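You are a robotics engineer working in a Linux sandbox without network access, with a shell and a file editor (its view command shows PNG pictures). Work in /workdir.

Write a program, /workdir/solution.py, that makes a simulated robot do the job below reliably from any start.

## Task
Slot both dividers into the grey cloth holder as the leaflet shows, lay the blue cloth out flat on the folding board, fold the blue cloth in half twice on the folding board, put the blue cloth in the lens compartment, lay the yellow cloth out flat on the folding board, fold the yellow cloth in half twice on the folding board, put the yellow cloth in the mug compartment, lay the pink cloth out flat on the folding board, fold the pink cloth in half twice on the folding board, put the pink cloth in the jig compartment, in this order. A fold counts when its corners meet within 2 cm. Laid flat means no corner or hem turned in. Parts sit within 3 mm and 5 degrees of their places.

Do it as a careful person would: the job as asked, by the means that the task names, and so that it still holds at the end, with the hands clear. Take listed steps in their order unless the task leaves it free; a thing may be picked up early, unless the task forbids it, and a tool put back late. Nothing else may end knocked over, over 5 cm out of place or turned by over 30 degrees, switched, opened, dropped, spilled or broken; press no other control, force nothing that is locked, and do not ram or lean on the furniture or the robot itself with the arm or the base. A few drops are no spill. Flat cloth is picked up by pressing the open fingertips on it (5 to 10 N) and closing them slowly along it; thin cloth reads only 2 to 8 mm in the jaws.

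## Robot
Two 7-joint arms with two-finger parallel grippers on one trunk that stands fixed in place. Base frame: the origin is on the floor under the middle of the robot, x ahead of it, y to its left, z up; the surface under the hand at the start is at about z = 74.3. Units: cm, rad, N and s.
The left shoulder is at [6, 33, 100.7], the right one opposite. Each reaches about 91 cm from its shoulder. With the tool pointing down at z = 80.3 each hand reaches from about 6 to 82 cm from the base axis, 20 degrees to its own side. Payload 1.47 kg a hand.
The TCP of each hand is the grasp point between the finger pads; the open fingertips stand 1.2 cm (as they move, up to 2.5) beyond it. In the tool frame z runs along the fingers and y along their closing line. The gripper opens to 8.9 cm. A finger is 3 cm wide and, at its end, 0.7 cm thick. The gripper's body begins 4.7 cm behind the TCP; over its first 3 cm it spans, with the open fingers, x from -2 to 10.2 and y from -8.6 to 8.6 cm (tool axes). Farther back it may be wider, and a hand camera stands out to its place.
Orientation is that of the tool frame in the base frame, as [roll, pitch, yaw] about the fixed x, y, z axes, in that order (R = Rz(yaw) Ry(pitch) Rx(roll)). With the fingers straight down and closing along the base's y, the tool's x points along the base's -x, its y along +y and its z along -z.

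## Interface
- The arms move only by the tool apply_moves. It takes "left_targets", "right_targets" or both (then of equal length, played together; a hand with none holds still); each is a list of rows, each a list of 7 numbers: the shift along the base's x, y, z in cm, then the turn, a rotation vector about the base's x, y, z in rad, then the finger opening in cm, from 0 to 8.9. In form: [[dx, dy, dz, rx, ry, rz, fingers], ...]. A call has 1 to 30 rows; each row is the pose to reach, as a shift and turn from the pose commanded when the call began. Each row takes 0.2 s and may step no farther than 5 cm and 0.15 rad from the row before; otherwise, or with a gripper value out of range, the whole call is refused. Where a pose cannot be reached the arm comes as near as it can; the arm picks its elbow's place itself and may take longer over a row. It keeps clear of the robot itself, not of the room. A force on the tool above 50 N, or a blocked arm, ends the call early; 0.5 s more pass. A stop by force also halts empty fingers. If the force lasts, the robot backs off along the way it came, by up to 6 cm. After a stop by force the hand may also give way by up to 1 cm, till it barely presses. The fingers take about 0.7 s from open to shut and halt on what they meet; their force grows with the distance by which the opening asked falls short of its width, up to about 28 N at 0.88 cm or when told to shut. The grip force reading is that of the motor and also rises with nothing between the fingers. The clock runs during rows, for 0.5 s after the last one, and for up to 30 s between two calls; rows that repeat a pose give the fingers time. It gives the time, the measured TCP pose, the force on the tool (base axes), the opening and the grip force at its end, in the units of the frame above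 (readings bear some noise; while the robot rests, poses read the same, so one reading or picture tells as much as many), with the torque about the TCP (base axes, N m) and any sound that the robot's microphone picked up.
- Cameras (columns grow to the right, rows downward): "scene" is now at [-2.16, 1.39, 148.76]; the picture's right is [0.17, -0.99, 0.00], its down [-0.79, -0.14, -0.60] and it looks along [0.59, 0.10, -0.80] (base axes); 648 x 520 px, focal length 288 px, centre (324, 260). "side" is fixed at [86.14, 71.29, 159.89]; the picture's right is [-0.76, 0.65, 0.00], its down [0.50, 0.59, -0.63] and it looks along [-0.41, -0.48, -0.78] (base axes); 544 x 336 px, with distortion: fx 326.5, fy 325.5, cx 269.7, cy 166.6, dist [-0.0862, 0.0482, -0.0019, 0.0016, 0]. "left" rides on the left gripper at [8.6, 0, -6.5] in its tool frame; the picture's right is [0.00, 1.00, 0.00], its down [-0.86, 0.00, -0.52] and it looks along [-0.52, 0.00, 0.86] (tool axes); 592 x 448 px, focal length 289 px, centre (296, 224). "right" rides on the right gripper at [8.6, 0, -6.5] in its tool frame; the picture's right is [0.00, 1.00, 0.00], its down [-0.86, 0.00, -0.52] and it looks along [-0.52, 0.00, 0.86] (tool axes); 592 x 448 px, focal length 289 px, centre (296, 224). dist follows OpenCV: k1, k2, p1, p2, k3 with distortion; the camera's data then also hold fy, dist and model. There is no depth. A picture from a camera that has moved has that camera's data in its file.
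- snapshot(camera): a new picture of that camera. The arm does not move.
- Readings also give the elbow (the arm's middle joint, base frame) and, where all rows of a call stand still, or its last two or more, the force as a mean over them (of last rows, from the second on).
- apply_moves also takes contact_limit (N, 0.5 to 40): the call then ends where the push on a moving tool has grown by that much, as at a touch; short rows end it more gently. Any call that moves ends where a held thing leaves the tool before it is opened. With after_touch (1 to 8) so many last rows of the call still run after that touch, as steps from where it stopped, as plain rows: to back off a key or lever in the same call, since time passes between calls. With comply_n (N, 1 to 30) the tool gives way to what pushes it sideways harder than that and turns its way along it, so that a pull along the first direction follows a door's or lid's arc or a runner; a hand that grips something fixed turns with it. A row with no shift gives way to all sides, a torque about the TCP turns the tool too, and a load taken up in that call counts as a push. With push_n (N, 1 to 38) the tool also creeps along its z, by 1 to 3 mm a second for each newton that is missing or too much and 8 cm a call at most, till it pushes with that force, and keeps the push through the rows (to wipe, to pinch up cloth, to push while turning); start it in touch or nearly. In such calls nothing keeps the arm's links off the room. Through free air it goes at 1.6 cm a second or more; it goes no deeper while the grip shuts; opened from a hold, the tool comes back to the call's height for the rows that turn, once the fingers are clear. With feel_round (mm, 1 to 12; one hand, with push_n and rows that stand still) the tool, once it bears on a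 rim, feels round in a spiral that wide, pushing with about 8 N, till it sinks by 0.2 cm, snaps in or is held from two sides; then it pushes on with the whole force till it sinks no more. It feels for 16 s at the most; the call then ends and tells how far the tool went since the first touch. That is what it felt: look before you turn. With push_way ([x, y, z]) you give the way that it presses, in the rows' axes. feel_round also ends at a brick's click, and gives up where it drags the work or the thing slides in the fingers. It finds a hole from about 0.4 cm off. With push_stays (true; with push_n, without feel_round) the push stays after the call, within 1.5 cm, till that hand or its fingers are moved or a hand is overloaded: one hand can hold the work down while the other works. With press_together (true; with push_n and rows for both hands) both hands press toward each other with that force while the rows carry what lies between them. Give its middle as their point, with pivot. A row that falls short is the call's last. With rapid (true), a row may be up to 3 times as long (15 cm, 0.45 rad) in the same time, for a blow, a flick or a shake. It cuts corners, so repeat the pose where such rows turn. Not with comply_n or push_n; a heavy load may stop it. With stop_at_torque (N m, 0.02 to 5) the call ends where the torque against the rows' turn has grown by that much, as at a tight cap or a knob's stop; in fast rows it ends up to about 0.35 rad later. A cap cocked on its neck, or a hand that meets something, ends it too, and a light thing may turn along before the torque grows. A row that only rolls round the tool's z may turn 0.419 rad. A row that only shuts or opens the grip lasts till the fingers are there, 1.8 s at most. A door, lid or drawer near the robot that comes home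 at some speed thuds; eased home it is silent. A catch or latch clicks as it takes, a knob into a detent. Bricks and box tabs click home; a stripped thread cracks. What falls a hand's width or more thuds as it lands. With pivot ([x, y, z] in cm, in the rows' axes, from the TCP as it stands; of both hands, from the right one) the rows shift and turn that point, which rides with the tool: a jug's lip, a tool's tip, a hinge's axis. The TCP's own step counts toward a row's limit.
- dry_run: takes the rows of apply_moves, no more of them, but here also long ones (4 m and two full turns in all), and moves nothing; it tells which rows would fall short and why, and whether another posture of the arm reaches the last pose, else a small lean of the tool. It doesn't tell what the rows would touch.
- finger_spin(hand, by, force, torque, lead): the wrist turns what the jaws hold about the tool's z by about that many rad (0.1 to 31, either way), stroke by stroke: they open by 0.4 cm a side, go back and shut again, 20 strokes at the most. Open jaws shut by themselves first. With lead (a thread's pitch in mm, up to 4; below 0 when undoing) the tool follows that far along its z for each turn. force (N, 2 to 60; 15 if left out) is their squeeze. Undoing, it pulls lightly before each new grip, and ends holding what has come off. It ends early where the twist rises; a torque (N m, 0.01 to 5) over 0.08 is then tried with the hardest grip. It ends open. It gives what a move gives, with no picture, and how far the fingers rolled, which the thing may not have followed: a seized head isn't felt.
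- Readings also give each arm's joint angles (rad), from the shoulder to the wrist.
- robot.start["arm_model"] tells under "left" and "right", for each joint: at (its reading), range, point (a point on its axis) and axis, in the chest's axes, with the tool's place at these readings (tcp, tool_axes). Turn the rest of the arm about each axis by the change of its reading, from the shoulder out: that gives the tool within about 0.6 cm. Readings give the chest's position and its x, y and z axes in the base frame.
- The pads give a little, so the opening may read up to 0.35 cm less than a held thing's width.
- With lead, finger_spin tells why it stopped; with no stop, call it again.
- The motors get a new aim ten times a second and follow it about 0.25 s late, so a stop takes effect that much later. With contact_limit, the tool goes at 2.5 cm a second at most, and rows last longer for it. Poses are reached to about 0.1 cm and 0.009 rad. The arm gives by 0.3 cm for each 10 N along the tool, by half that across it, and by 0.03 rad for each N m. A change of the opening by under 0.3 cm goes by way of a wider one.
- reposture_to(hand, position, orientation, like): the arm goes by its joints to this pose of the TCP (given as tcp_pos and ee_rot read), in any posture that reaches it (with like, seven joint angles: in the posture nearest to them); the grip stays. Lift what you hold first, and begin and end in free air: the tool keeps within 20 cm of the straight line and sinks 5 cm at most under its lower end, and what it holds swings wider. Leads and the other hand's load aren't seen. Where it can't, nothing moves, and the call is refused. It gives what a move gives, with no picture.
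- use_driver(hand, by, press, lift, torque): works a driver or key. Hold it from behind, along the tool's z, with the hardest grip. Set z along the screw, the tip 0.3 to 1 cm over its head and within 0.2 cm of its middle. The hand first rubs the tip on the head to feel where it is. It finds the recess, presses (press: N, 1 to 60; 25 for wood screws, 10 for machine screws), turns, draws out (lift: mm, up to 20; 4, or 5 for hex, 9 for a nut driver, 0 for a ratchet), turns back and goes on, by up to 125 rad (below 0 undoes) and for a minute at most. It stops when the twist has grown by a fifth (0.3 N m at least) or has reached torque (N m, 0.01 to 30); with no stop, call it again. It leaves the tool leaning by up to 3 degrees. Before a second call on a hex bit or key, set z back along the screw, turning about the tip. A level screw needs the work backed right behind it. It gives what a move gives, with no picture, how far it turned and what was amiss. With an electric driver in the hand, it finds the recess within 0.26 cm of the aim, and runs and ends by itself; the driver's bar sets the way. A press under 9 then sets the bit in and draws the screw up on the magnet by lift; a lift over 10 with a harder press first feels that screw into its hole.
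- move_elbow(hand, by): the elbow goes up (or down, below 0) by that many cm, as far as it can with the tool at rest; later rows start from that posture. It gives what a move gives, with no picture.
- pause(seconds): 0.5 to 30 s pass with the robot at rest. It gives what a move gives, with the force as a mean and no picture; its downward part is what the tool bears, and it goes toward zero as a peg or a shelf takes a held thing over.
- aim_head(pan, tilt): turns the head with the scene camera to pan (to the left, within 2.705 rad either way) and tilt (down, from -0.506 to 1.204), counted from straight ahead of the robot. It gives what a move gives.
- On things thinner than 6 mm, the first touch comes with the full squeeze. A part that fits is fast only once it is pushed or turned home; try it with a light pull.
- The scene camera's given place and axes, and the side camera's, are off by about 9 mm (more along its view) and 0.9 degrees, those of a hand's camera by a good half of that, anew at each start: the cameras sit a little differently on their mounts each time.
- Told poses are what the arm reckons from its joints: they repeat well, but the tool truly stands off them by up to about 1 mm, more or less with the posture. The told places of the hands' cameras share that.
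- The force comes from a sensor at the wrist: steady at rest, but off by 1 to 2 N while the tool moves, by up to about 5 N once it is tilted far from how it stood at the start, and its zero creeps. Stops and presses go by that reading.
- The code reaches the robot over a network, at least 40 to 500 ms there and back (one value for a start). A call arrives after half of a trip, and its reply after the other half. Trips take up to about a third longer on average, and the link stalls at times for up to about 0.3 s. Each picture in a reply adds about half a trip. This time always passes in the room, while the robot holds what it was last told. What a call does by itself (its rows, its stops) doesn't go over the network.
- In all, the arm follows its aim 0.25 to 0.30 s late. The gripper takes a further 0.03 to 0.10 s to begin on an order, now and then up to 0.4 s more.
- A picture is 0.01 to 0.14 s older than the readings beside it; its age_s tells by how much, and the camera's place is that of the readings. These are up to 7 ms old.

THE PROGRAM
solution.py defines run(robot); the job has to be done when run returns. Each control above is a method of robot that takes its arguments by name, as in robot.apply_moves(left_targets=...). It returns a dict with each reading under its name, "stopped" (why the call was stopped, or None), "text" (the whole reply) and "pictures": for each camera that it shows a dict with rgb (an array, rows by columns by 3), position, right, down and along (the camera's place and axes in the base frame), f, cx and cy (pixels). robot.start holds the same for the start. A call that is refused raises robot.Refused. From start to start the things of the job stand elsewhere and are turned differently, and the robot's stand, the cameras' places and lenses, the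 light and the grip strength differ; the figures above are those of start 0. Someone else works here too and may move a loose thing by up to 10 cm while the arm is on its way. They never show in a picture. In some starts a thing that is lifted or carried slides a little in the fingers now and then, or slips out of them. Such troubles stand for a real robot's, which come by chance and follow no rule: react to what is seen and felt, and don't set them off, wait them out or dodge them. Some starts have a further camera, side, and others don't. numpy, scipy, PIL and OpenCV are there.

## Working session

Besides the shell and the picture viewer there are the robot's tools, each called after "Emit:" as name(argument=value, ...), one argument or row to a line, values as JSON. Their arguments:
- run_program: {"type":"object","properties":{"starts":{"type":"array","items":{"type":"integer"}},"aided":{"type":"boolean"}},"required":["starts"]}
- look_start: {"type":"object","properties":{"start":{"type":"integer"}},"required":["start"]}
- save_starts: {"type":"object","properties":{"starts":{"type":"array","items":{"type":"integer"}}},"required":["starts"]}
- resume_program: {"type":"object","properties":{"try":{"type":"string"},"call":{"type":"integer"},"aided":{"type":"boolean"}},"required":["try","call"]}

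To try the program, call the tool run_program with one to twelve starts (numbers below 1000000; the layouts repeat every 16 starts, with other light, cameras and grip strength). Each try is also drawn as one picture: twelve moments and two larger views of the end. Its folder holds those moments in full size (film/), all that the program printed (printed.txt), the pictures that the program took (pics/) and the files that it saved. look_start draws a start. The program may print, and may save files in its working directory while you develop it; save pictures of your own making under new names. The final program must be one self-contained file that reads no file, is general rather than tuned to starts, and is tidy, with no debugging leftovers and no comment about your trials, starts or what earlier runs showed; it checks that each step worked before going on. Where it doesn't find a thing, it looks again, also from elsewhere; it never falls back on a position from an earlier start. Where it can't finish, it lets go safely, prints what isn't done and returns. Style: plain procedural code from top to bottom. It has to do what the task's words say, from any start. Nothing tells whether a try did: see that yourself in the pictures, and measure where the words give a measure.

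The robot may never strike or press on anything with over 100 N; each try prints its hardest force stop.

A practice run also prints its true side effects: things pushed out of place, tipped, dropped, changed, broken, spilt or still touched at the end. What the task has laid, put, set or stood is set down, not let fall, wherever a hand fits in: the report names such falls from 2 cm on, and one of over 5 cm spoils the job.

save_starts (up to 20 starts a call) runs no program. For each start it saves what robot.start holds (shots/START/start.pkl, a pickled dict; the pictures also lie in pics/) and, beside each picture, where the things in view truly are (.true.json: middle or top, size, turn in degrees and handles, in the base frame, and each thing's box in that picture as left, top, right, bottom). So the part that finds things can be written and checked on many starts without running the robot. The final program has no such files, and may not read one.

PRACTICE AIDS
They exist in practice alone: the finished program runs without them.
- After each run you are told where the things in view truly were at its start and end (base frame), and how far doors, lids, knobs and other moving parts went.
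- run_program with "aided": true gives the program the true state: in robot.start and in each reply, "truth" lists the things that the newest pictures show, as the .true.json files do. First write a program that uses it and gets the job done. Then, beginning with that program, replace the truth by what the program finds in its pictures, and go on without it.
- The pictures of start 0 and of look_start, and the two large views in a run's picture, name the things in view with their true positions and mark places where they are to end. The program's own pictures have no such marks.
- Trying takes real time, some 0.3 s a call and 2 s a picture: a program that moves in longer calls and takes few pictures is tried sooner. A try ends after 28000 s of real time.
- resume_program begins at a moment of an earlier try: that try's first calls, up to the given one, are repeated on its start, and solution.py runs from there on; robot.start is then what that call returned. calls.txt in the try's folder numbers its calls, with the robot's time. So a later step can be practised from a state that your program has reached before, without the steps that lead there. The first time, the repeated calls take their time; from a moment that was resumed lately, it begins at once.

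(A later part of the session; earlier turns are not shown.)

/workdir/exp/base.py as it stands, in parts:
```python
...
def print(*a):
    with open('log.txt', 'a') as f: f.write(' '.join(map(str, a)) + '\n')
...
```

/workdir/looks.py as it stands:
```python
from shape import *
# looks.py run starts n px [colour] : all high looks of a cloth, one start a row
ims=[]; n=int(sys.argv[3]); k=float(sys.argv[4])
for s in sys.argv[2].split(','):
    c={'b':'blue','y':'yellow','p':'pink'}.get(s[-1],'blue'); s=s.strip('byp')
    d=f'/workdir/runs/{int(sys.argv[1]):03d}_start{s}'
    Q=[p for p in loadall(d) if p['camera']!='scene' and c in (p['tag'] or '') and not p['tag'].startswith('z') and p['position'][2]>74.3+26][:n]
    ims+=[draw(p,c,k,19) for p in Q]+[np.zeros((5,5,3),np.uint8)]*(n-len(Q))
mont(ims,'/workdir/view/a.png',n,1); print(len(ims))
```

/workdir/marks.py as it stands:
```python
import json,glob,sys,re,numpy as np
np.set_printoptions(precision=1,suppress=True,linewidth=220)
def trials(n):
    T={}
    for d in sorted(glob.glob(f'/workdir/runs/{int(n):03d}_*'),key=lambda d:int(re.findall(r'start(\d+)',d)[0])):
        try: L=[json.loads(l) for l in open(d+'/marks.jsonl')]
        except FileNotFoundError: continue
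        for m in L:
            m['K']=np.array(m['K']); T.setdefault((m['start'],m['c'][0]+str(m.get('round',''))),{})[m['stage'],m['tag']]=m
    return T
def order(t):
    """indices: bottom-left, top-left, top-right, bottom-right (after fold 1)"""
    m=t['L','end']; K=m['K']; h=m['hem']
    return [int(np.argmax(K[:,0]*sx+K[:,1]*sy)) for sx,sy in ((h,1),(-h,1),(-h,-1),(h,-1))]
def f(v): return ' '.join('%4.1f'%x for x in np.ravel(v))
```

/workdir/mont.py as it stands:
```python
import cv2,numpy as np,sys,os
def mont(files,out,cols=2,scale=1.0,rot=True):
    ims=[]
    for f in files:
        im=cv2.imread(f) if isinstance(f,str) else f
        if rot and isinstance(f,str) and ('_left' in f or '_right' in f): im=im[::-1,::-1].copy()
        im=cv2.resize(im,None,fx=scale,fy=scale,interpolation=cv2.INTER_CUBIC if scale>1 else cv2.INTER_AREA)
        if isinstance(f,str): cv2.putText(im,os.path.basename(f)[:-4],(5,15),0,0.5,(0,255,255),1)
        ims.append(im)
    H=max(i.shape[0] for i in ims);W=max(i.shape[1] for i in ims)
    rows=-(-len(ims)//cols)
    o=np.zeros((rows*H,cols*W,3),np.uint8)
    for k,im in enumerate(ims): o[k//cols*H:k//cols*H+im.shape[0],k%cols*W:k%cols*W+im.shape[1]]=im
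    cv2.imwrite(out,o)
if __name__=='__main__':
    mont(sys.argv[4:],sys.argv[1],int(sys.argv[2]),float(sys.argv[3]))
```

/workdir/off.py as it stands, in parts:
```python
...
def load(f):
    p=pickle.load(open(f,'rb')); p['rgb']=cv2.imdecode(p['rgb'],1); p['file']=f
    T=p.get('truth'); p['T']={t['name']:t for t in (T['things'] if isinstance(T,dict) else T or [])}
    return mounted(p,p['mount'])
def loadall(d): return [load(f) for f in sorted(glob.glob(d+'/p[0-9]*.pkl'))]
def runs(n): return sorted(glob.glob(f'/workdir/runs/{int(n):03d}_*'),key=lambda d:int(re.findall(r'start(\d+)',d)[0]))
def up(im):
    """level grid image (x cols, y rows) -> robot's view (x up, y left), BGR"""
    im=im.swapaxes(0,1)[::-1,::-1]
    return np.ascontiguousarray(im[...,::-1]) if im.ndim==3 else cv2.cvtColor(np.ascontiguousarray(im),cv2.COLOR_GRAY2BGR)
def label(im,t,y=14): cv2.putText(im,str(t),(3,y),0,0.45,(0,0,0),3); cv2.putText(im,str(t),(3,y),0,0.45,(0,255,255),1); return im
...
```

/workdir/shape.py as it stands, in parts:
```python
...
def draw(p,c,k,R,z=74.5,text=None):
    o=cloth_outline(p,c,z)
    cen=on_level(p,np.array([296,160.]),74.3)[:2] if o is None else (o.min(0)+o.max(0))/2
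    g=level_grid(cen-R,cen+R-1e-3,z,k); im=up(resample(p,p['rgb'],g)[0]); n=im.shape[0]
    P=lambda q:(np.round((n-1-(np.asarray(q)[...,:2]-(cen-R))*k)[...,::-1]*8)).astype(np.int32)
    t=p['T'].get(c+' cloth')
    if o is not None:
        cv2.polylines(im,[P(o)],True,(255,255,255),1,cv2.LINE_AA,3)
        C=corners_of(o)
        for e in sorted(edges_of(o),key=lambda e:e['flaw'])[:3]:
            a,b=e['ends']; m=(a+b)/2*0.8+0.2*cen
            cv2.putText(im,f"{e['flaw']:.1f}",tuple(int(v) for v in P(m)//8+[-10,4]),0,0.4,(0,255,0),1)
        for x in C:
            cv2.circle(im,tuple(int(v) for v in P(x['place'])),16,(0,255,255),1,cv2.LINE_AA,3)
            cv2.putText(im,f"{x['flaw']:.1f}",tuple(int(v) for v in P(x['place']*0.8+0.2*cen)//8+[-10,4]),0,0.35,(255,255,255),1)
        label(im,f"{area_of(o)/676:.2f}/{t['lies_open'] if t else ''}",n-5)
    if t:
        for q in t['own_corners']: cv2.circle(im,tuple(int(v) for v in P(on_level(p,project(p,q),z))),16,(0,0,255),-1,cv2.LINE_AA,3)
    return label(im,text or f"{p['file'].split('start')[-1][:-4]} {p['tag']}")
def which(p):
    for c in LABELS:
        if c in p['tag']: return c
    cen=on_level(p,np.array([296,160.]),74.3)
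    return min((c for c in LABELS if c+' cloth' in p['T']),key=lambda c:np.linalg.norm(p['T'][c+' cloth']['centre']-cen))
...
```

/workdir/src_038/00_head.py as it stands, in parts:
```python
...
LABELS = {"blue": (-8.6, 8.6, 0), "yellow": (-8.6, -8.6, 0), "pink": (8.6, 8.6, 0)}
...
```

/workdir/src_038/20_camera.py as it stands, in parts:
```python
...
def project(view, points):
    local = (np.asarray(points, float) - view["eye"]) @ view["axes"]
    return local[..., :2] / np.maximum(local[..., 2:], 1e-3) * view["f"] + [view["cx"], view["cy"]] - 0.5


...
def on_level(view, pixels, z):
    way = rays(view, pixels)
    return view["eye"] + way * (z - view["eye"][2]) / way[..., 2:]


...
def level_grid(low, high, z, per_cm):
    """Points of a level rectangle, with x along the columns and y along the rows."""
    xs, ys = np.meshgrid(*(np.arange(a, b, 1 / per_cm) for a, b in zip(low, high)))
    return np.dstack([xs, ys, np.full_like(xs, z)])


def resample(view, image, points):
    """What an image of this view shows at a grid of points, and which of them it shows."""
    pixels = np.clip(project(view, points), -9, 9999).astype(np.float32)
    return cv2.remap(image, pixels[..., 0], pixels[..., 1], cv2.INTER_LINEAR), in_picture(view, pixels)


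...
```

View /workdir/view/a.png

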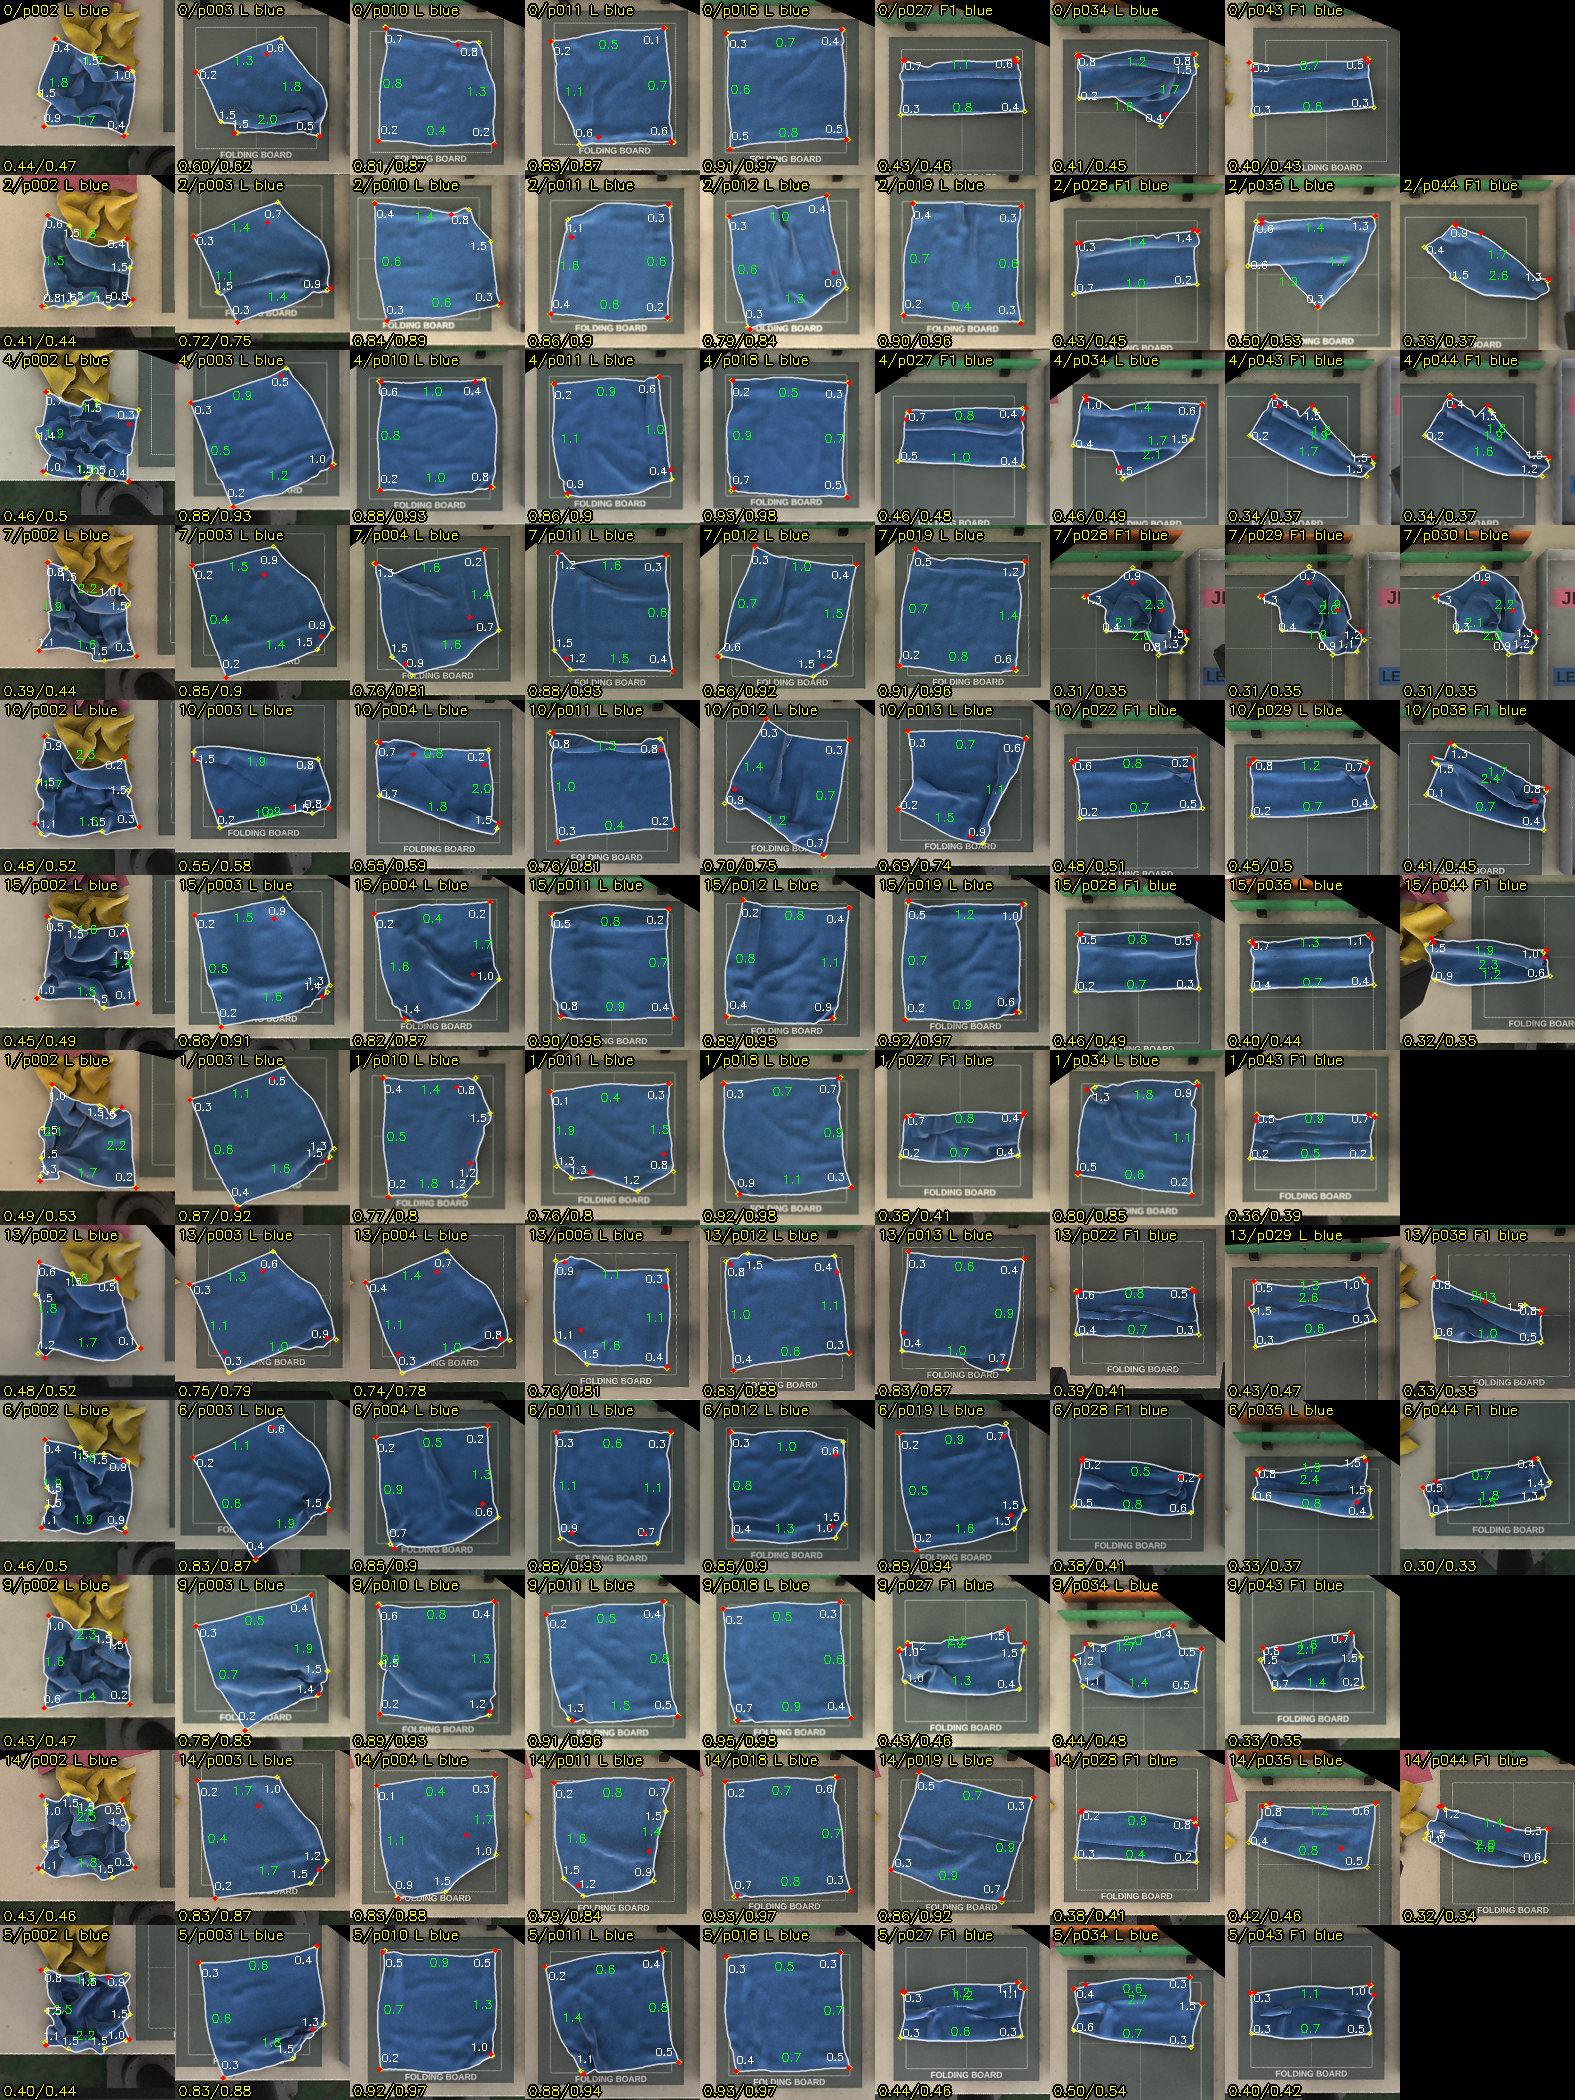

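```bash
cd /workdir && cat > m39.py <<'E'
from marks import *
for s in sys.argv[2].split(','):
    L=[json.loads(l) for l in open(f'runs/{int(sys.argv[1]):03d}_start{s}/marks.jsonl')]
    F=[m for m in L if m['stage']=='F1']
    F=F[:[m['tag'] for m in F].index('end')+1]
    V=F[0]['V']; print(s,{k:V[k] for k in('mode','force','roll','open','bite','land')})
    K=np.array(F[0]['K']); idx=[int(np.argmax(K[:,0]*sx+K[:,1]*sy)) for sx,sy in ((-1,1),(1,1),(1,-1),(-1,-1))]
    for m in F[1:]:
        K=np.array(m['K'])[idx]
        print('  %-10s'%m['tag'],' |'.join(f(k) for k in K),m['top'],*([' H',f(m['hands']['left']),f(m['hands']['right'])] if m['tag'] in('pinched','held') else []))
E
python3 m39.py 39 0,2,4,15,1,9,5
```

```text
0 {'mode': 'P', 'force': 6, 'roll': 0, 'open': 4.3, 'bite': 4.7, 'land': 0.6}
  servo       9.4 12.9  1.6 | 4.2 11.8  2.8 | 4.6 -11.9  5.7 | 9.0 -12.2  0.4 6.2
  held       10.1 12.7  1.4 | 7.1 12.4  1.5 | 6.6 -11.5  1.4 | 8.9 -12.1  0.4 2.0  H  5.0 11.8  0.7  0.3  4.8 -10.9  0.7  0.2
  open left  11.0 12.3  0.1 |10.9 12.0  0.3 | 7.0 -11.9  0.6 | 8.8 -12.2  0.6 2.0
  open right 11.0 12.3  0.2 |10.9 12.0  0.3 |11.1 -11.6  0.4 |10.5 -11.9  0.1 1.9
  end        10.9 12.6  0.4 |10.8 12.2  0.5 |11.1 -11.4  0.3 |10.5 -11.9  0.1 2.0
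2 {'mode': 'P', 'force': 12, 'roll': 0, 'open': 3.6, 'bite': 4.7, 'land': 0.25}
  servo       7.9 12.7  0.1 | 2.5 12.4  4.6 | 3.4 -13.6  3.7 |10.5 -12.0  0.8 6.2
  held        6.8 12.6  0.8 | 4.1 12.9  0.6 | 7.5 -12.9  0.1 |10.4 -12.1  0.7 2.1  H  4.0 11.5  1.2  0.3  6.1 -10.8  0.8  0.2
  open left   8.4 13.1  0.1 | 6.9 12.0  0.2 | 7.4 -13.1  0.1 |10.4 -12.2  0.8 2.6
  open right  8.6 13.2  0.1 | 7.5 12.0  0.2 |11.2 -13.1  0.3 |11.2 -12.0  0.1 2.4
  end         8.3 13.2  0.1 | 8.2 12.1  0.5 |10.9 -13.1  0.4 |11.1 -12.1  0.3 2.6
4 {'mode': 'P', 'force': 6, 'roll': 0.02, 'open': 3.6, 'bite': 4.7, 'land': 0.6}
  servo       9.3 10.2  0.9 | 3.3 12.6  3.7 | 3.4 -13.3  3.8 | 9.0 -14.3  1.9 6.2
  held        8.9  9.4  1.0 | 6.3 10.4  0.5 | 5.8 -15.2  0.1 | 9.9 -15.1  1.8 2.3  H  5.0  9.2  0.7  0.2  4.7 -13.4  0.7  0.2
  open left   9.8  9.5  0.8 | 8.0 10.2  0.5 | 5.8 -15.3  0.1 | 9.8 -15.1  1.9 2.3
  open right  9.8  9.5  0.9 | 8.1 10.1  0.5 | 7.7 -14.9  0.5 |10.6 -15.2  0.9 2.3
  end         9.7  9.4  0.9 | 8.0 10.2  0.7 | 8.2 -14.9  0.3 |10.2 -15.1  1.7 2.5
15 {'mode': 'P', 'force': 12, 'roll': 0, 'open': 3.6, 'bite': 4.7, 'land': 0.25}
  servo      10.8 12.1  0.1 | 3.4 12.8  3.9 | 4.5 -12.3  3.2 | 8.5 -11.8  0.9 6.2
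  held       10.3 12.5  0.1 | 7.6 12.8  0.2 | 6.7 -12.2  0.7 | 8.6 -11.9  0.9 2.2  H  6.4 11.4  0.7  0.2  4.3 -11.2  0.8  0.2
  open left  10.5 12.5  0.1 |10.4 12.9  0.2 | 6.7 -12.2  0.7 | 8.6 -11.9  0.9 2.1
  open right 10.5 12.5  0.1 |10.4 12.9  0.2 |10.0 -12.1  0.8 | 9.6 -12.4  0.7 2.0
  end        10.6 12.6  0.1 |10.5 12.9  0.3 |10.2 -12.2  0.7 | 9.4 -12.5  0.8 2.1
1 {'mode': 'Q', 'force': 3, 'roll': -0.03, 'open': 4.8, 'bite': 4.7, 'land': 0.6}
  servo       2.0 10.3  0.7 | 7.0  8.4  3.6 | 7.1 -8.6  3.9 | 2.4 -14.2  1.1 6.1
  held        1.8 10.4  1.1 | 2.1  7.3  0.4 | 2.4 -10.9  0.3 | 2.5 -14.2  0.7 2.9  H  0.5  6.1  1.1  0.2  0.7 -10.0  1.0  0.2
  open left   1.8 11.3  0.8 | 2.0 10.5  0.3 | 2.6 -11.0  0.1 | 2.7 -14.2  0.4 3.1
  open right  1.8 11.2  0.8 | 2.1 10.5  0.2 | 2.1 -13.7  0.4 | 2.7 -14.3  0.3 3.1
  end         1.9 11.5  0.9 | 2.3 10.2  0.6 | 2.3 -13.5  0.4 | 2.9 -14.0  0.2 2.6
9 {'mode': 'Q', 'force': 5, 'roll': -0.08, 'open': 4.8, 'bite': 5.2, 'land': 0.6}
  servo       3.4 10.8  1.0 | 7.5  8.9  2.4 | 7.0 -8.5  3.8 | 3.9 -13.9  0.1 6.2
  held        3.4 11.0  1.0 | 3.6  9.0  1.4 | 3.8 -10.6  0.3 | 4.0 -13.9  0.1 2.6  H  1.8  6.5  0.9  0.2  2.1 -9.6  1.0  0.2
  open left   4.0 12.1  1.0 | 3.8 11.9  0.6 | 4.0 -10.6  0.1 | 4.2 -13.8  0.1 2.9
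  open right  4.0 12.1  1.0 | 3.9 11.8  0.5 | 3.9 -12.9  0.6 | 4.0 -13.8  0.1 3.1
  end         3.5 12.3  1.0 | 2.1 14.5  0.1 | 7.0 -9.1  0.1 | 4.0 -12.9  0.1 3.6
5 {'mode': 'Q', 'force': 5, 'roll': -0.03, 'open': 4.0, 'bite': 5.2, 'land': 0.6}
  servo       3.5 12.2  0.3 | 7.2  8.3  2.5 | 7.5 -8.5  3.7 | 4.1 -13.2  0.1 6.1
  held        3.6 12.1  1.2 | 3.8  9.9  0.3 | 4.6 -9.6  0.3 | 4.2 -13.2  0.1 2.9  H  2.0  7.5  1.0  0.2  2.3 -8.5  1.0  0.2
  open left   3.6 13.1  0.3 | 3.7 12.7  0.4 | 4.6 -9.7  0.5 | 4.3 -13.1  0.1 2.1
  open right  3.6 13.1  0.3 | 3.7 12.7  0.4 | 4.6 -12.4  0.2 | 4.4 -13.1  0.1 2.1
  end         3.5 13.4  0.2 | 3.6 13.7  0.4 | 5.6 -11.2  0.1 | 4.3 -12.6  0.1 2.7
```

```bash
cd /workdir && cat > pp.py <<'E'
from off import *
# pp.py run cols scale start:ids ...
ims=[]
for a in sys.argv[4:]:
    s,ids=a.split(':')
    for r in ids.split(','):
        r=[int(x) for x in r.split('-')]
        for i in range(r[0],r[-1]+1):
            p=load(f'runs/{int(sys.argv[1]):03d}_start{s}/p{i:03d}.pkl')
            ims.append(label(np.ascontiguousarray(np.clip(255*(p['rgb'][...,::-1]/255.)**0.75,0,255).astype(np.uint8)),f"{s} {p['id']} {p['camera']} {p['tag']}"))
mont(ims,'view/a.png',int(sys.argv[2]),float(sys.argv[3]))
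E
python3 pp.py 39 4 0.6 5:19-27 0:21-27
```

```text
(no output)
```

View /workdir/view/a.png

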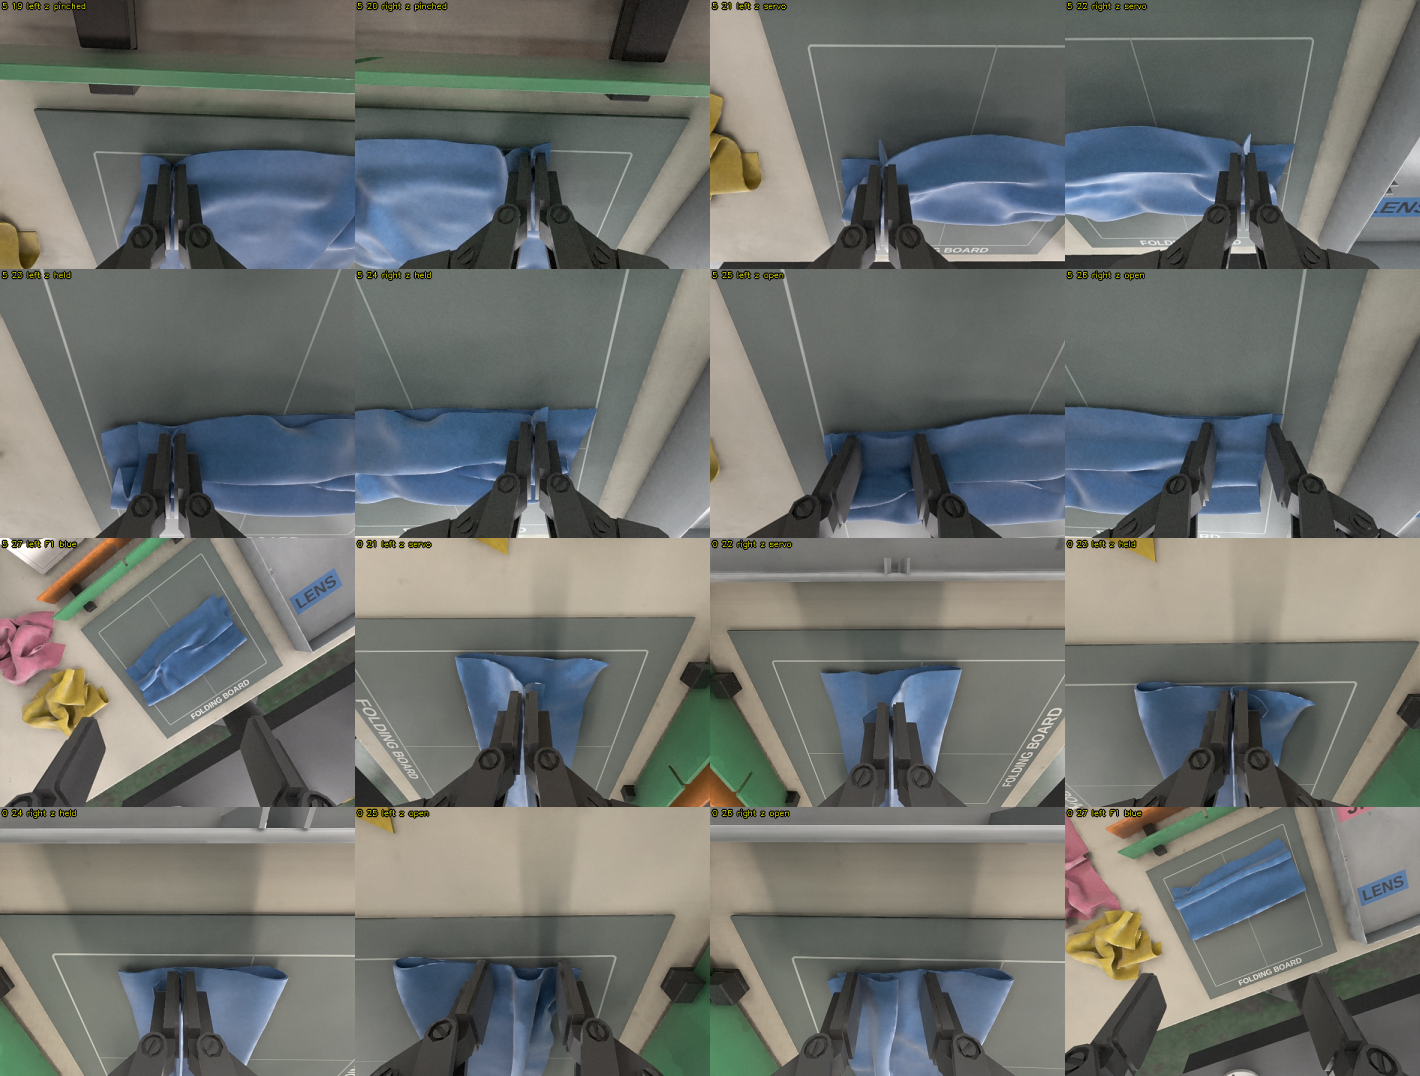

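```bash
cd /workdir
cat > s38.py <<'E'
from marks import *
T=trials(sys.argv[1])
def rot(a): return np.array([[np.cos(a),-np.sin(a)],[np.sin(a),np.cos(a)]])
R=[]
for k,t in T.items():
    if ('S','end') not in t or ('S','pinched') not in t: continue
    V=t['S','end']['V']
    K0=t['F2','end']['K']; K1=t['S','pinched']['K']; K2=t['S','out']['K']; K3=t['S','end']['K']
    D=lambda K:np.linalg.norm((K[:,None]-K[None])[...,:2],axis=2)
    best=min(((np.abs((K3-K3.mean(0))[:,:2]-(K1-K1.mean(0))[:,:2]@rot(a).T).max(),a) for a in (0,-np.pi/2)))
    d=(K3-K3.mean(0))[:,:2]@rot(best[1])-(K1-K1.mean(0))[:,:2]
    o=np.argsort(K0[:,2])
    R.append(((V['side3'],V['share3'],V['pivot']),'%3d%s'%k,f([D(K).max() for K in (K0,K1,K2,K3)]),'z',f([K[:,2].max() for K in (K0,K2,K3)]),'dx',f(d[o,0]),'dy',f(d[o,1]),'o',t['S','pinched']['hands']['right'][3],'top',t['F2','end']['top'],t['S','end']['top']))
for r in sorted(R): print(*r)
E
python3 s38.py 38
```

```text
(-1.57, 0.55, 0.4)   0b  2.9  2.3  3.0  3.0 z  0.4  0.4  0.4 dx  0.3  0.4 -0.7  0.0 dy -0.2 -0.0  0.1  0.2 o 0.41 top 3.1 2.4
(-1.57, 0.55, 0.4)   1b  4.7  4.4  5.8  5.7 z  0.4  2.4  1.5 dx -1.1  0.1  0.4  0.6 dy  0.9 -0.5  0.3 -0.7 o 0.49 top 3.4 2.1
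(-1.57, 0.55, 0.4)   4p  2.1  3.0  5.2  4.4 z  1.5  2.1  1.5 dx -1.0 -0.3  0.1  1.1 dy  0.6  0.3 -0.7 -0.3 o 0.8 top 4.8 4.0
(-1.57, 0.55, 0.4)   5y  4.8  4.7  5.1  5.2 z  0.9  1.2  0.5 dx -0.8  0.9  1.9 -2.1 dy  2.3 -0.1 -0.5 -1.7 o 0.33 top 2.7 3.1
(-1.57, 0.55, 0.4)  14y  1.6  2.3  1.2  2.0 z  1.5  2.8  0.7 dx  0.6  1.4 -0.9 -1.1 dy -1.2 -0.5  0.8  0.8 o 0.43 top 2.6 2.3
(-1.57, 0.55, 0.7)   0p  2.5  2.6  5.0  5.7 z  0.5  3.6  3.8 dx -1.2  1.4 -0.9  0.7 dy  1.4 -0.5 -0.2 -0.6 o 0.48 top 3.9 5.2
(-1.57, 0.55, 0.7)   4b  1.5  1.2  1.5  1.4 z  0.5  0.7  0.7 dx -0.7  0.4  0.3 -0.0 dy  0.4 -0.1  0.1 -0.4 o 0.36 top 3.0 2.4
(-1.57, 0.55, 0.7)   6y  3.9  2.3  4.1  4.1 z  0.5  1.3  1.1 dx -0.9 -1.2  0.7  1.4 dy  0.2  0.2 -0.2 -0.0 o 0.45 top 2.0 2.6
(-1.57, 0.55, 0.7)  13y  4.3  4.0  6.7  6.8 z  0.4  0.6  0.5 dx -2.2  1.1  0.3  0.9 dy  3.5 -1.7 -0.9 -0.9 o 0.41 top 3.0 3.0
(-1.57, 0.75, 0.4)   0y  1.8  2.2  2.9  2.9 z  1.4  1.6  1.1 dx -1.1  1.6 -0.6  0.2 dy  0.4 -0.7  0.2  0.2 o 0.43 top 2.9 2.7
(-1.57, 0.75, 0.4)   2p  4.9  3.8  2.9  2.9 z  1.0  4.2  4.2 dx  0.7  2.1 -0.1 -2.6 dy -1.1 -1.5  0.4  2.2 o 0.28 top 3.1 4.2
(-1.57, 0.75, 0.4)   4y  2.9  2.2  3.4  3.5 z  0.5  0.9  0.7 dx -1.1  1.0 -0.1  0.1 dy  0.3  0.2 -0.3 -0.2 o 0.4 top 2.8 2.4
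(-1.57, 0.75, 0.4)   6b  3.8  4.0  4.3  4.2 z  1.3  1.9  1.3 dx  0.6 -0.3  0.3 -0.5 dy  0.2  0.1 -0.1 -0.3 o 0.65 top 2.7 3.0
(-1.57, 0.75, 0.4)   6p  4.0  3.7  5.4  5.4 z  0.4  1.8  1.6 dx -2.2  1.6 -0.3  0.9 dy  0.2  0.4 -0.4 -0.3 o 0.45 top 3.3 3.4
(-1.57, 0.75, 0.4)  13b  3.6  3.1  8.0  8.1 z  1.3  2.3  2.4 dx -0.7 -1.9 -1.0  3.6 dy -1.1  3.9  1.8 -4.5 o 0.24 top 3.0 5.3
(-1.57, 0.75, 0.4)  15b 18.1 18.1 17.1 17.8 z  0.4  5.4  3.5 dx  8.8 -1.5 -5.3 -1.8 dy -3.5  3.2 -2.4  2.7 o 0.29 top 3.6 6.1
(-1.57, 0.75, 0.7)  10y  4.2  3.0  5.1  4.8 z  1.2  1.6  0.5 dx -0.3  0.5  0.6 -0.8 dy -0.2 -0.5 -0.5  1.0 o 0.48 top 3.2 3.0
(-1.57, 0.75, 0.7)  15p  1.4  1.1  2.6  2.4 z  0.6  0.8  0.7 dx -1.0  1.0  0.2 -0.3 dy -0.2 -0.0 -0.0  0.2 o 1.19 top 2.6 3.3
(0, 0.25, 0.4)   5b  2.1  2.8  2.8  3.2 z  0.4  1.1  0.5 dx -0.9  0.9  0.6 -0.4 dy  0.3 -0.5  0.4 -0.3 o 0.53 top 2.5 2.5
(0, 0.25, 0.4)  10p  1.8  2.0  1.8  1.8 z  1.3  1.3  1.3 dx  0.2 -0.6 -0.1  0.6 dy  0.1 -0.1 -0.0 -0.1 o 0.44 top 3.0 3.2
(0, 0.25, 0.4)  14b  1.9  1.8  2.5  2.7 z  0.5  1.8  0.7 dx -1.2  0.1  0.6  0.5 dy  0.5  0.6 -0.6 -0.6 o 0.53 top 3.1 2.8
(0, 0.25, 0.7)   1p  2.5  3.5  2.8  3.3 z  1.1  4.0  2.7 dx -0.3  0.4 -0.1  0.1 dy -0.2 -0.1  0.0  0.2 o 0.87 top 3.1 2.9
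(0, 0.25, 0.7)   2y  2.1  2.2  2.5  2.6 z  0.9  1.8  1.3 dx  0.0  0.6 -0.4 -0.2 dy  0.7 -0.1 -0.4 -0.4 o 0.56 top 2.8 3.3
(0, 0.25, 0.7)   7p  3.1  2.9  3.4  2.9 z  0.6  4.0  1.9 dx -0.2  0.0  0.4 -0.3 dy  0.1 -0.1 -0.1  0.0 o 0.67 top 3.6 4.1
(0, 0.25, 0.7)   7y  2.2  2.6  3.7  3.6 z  0.3  1.9  1.8 dx -0.7 -0.3  0.2  0.8 dy  0.5  1.2 -1.0 -0.8 o 0.45 top 3.6 3.4
(0, 0.25, 0.7)  13p  3.2  3.1 16.0 16.9 z  0.4  2.4  1.2 dx  5.1 -4.4 -6.2  5.5 dy  4.6 -4.8 -4.5  4.7 o 0.92 top 3.0 5.3
(0, 0.45, 0.4)   7b  1.8  1.9  1.6  1.5 z  0.8  0.9  0.9 dx  0.3 -0.3 -0.7  0.6 dy  0.1 -0.1  0.1 -0.2 o 0.64 top 3.0 3.1
(0, 0.45, 0.4)  15y  1.8  2.6  4.1  2.6 z  2.8  4.6  2.5 dx -0.2 -0.3  0.9 -0.5 dy  0.5  0.1 -0.2 -0.4 o 0.58 top 2.9 2.7
(0, 0.45, 0.7)   1y  6.5  5.6  6.3  6.4 z  0.5  0.7  0.5 dx -0.8  1.6 -2.0  1.3 dy  0.7 -0.2 -0.3 -0.2 o 0.67 top 3.0 3.2
(0, 0.45, 0.7)   2b  5.1  2.0  6.7  8.2 z  2.2  4.6  2.6 dx -0.9  1.5  0.4 -1.2 dy  3.5 -3.1 -3.2  2.9 o 0.59 top 3.0 2.7
(0, 0.45, 0.7)   5p  1.6  1.6  2.4  2.3 z  1.3  1.5  1.3 dx -0.4 -0.3  0.2  0.4 dy  0.1 -0.0 -0.0  0.1 o 0.45 top 2.3 1.9
(0, 0.45, 0.7)  10b  3.4  3.5  4.6  4.6 z  0.8  1.1  0.8 dx -1.3  0.5  0.4  0.3 dy  0.4 -0.1 -0.1 -0.1 o 0.52 top 2.7 2.8
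```

```bash
cd /workdir && cat > af.py <<'E'
from shape import *
# af.py run px : first look with the cloth on the board
ims=[]; k=float(sys.argv[2]); D=runs(sys.argv[1]); A={d:[p for p in loadall(d) if p['camera']!='scene' and (p['tag'] or '').startswith('L ') and p['position'][2]>74.3+30] for d in D}
for c in LABELS:
    for d in D:
        Q=[p for p in A[d] if c in p['tag'] and c+' cloth' in p['T'] and np.abs(p['T'][c+' cloth']['centre'][:2]-p['known']['board'][:2]).max()<14][:1]
        ims+=[draw(p,c,k,19) for p in Q]
mont(ims,'/workdir/view/a.png',9,1); print(len(ims))
E
python3 af.py 38 4.6; python3 s38.py 36 2>&1 | tail -1; sed -i "s/V\['pivot'\]/V.get('pivot',0)/; s/K2=t\['S','out'\]/K2=t.get(('S','out'),t['S','end'])/" s38.py; python3 s38.py 36
```

```text
34
KeyError: ('S', 'out')
(-1.57, 0.55, 0)   4y  4.1  4.4  7.3  7.3 z  2.3  1.1  1.1 dx  1.9 -1.4  1.5 -2.0 dy -2.0 -0.7  3.2 -0.6 o 0.36 top 3.3 4.2
(-1.57, 0.55, 0)   9b  4.5  3.6  3.9  3.9 z  0.8  1.3  1.3 dx -1.2  2.2  1.4 -2.4 dy -2.4  2.9  1.1 -1.5 o 0.54 top 2.8 4.1
(-1.57, 0.55, 0)  14b  1.1  0.9  1.7  1.7 z  0.9  0.8  0.8 dx  0.5 -0.5  0.6 -0.5 dy -0.8 -0.9  1.1  0.7 o 0.43 top 2.3 3.3
(-1.57, 0.8, 0)   4b  1.7  1.3  3.6  3.6 z  3.0  1.9  1.9 dx -0.3  0.7 -0.7  0.3 dy -1.7  0.2  0.8  0.8 o 0.56 top 3.0 3.6
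(0, 0.2, 0)   1b  1.1  0.8  3.3  3.3 z  1.4  2.0  2.0 dx  0.2  0.7 -0.1 -0.7 dy -1.5 -0.5  1.0  1.1 o 0.49 top 2.3 3.5
(0, 0.2, 0)   2b  4.0  5.4  6.6  6.6 z  2.8  1.8  1.8 dx -0.2  2.8 -1.2 -1.3 dy  0.1  1.3 -1.6  0.1 o 0.45 top 4.0 4.5
(0, 0.2, 0)   2y  4.9  5.4  5.5  5.5 z  0.8  4.2  4.2 dx -0.5 -2.0  2.5 -0.0 dy  1.2 -1.0 -0.3  0.1 o 0.59 top 2.2 4.3
(0, 0.2, 0)   4p  0.8  0.6  1.2  1.2 z  0.9  0.9  0.9 dx -0.2 -0.3 -0.0  0.5 dy -0.0  0.2 -0.1 -0.0 o 0.44 top 2.3 2.6
(0, 0.2, 0)  14y  1.8  1.3  5.0  5.0 z  2.7  1.9  1.9 dx -3.4 -0.3  1.3  2.5 dy -0.5 -0.1  0.2  0.4 o 0.31 top 2.9 5.3
(0, 0.45, 0)   1y  2.2  2.6  3.4  3.4 z  2.0  1.9  1.9 dx -1.4  0.9  0.7 -0.3 dy  0.1  0.2  0.0 -0.5 o 0.43 top 2.2 3.7
(0, 0.45, 0)   2p  5.1  5.2  5.2  5.2 z  1.0  1.0  1.0 dx -0.4 -0.1  0.1  0.5 dy  0.0  0.0  0.0  0.0 o 0.48 top 3.1 2.5
(0, 0.45, 0)   5b  3.4  3.2  4.4  4.4 z  0.6  3.2  3.2 dx -0.8  0.4 -0.5  1.0 dy  0.4 -0.7  0.6 -0.3 o 0.45 top 2.2 4.9
```

View /workdir/view/a.png

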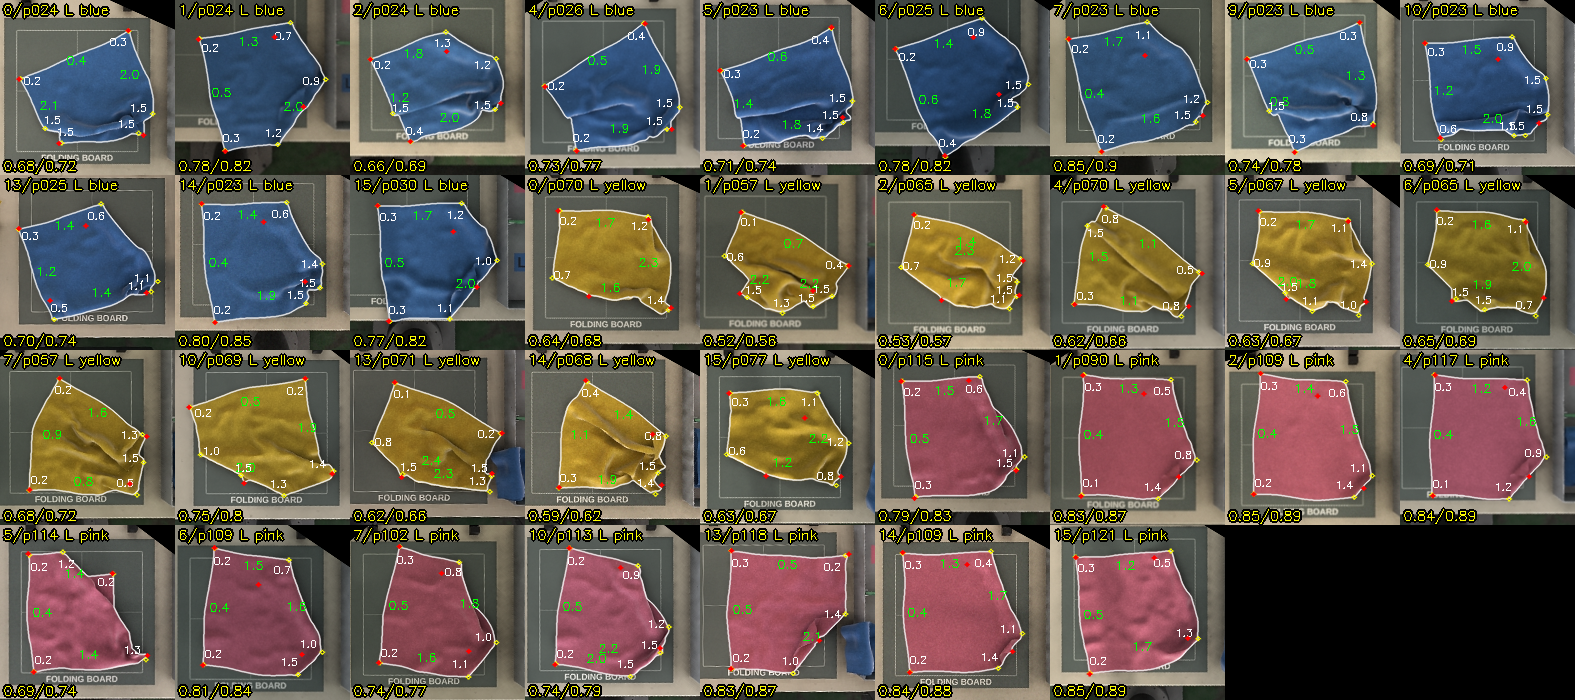

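```bash
cd /workdir && cat > zz.py <<'E'
from shape import *
# zz.py run cols px half start:ids ... : rectified, plain
ims=[]; k=float(sys.argv[3]); R=float(sys.argv[4])
for a in sys.argv[5:]:
    s,ids=a.split(':')
    for i in ids.split(','):
        p=load(f'runs/{int(sys.argv[1]):03d}_start{s}/p{int(i):03d}.pkl'); c=which(p); t=p['T'][c+' cloth']; cen=np.array(t['centre'][:2])
        g=level_grid(cen-R,cen+R-1e-3,74.6,k); im=up(resample(p,p['rgb'],g)[0]); n=im.shape[0]
        im=np.clip(255*(im/255.)**0.75,0,255).astype(np.uint8)
        for q in t['own_corners']:
            w=on_level(p,project(p,q),74.6); xy=tuple(int(v) for v in (n-1-(w[:2]-(cen-R))*k)[::-1])
            cv2.circle(im,xy,2,(0,0,255),-1); cv2.putText(im,'%.1f'%(q[2]-74.3),(xy[0]+4,xy[1]+12),0,0.35,(255,255,255),1)
        ims.append(label(im,f"{s} {i} {p['tag']}"))
mont(ims,'view/a.png',int(sys.argv[2]),1)
E
python3 zz.py 39 4 10 17 7:11 6:11,19 5:10 1:10,18 14:11 9:10
```

```text
(no output)
```

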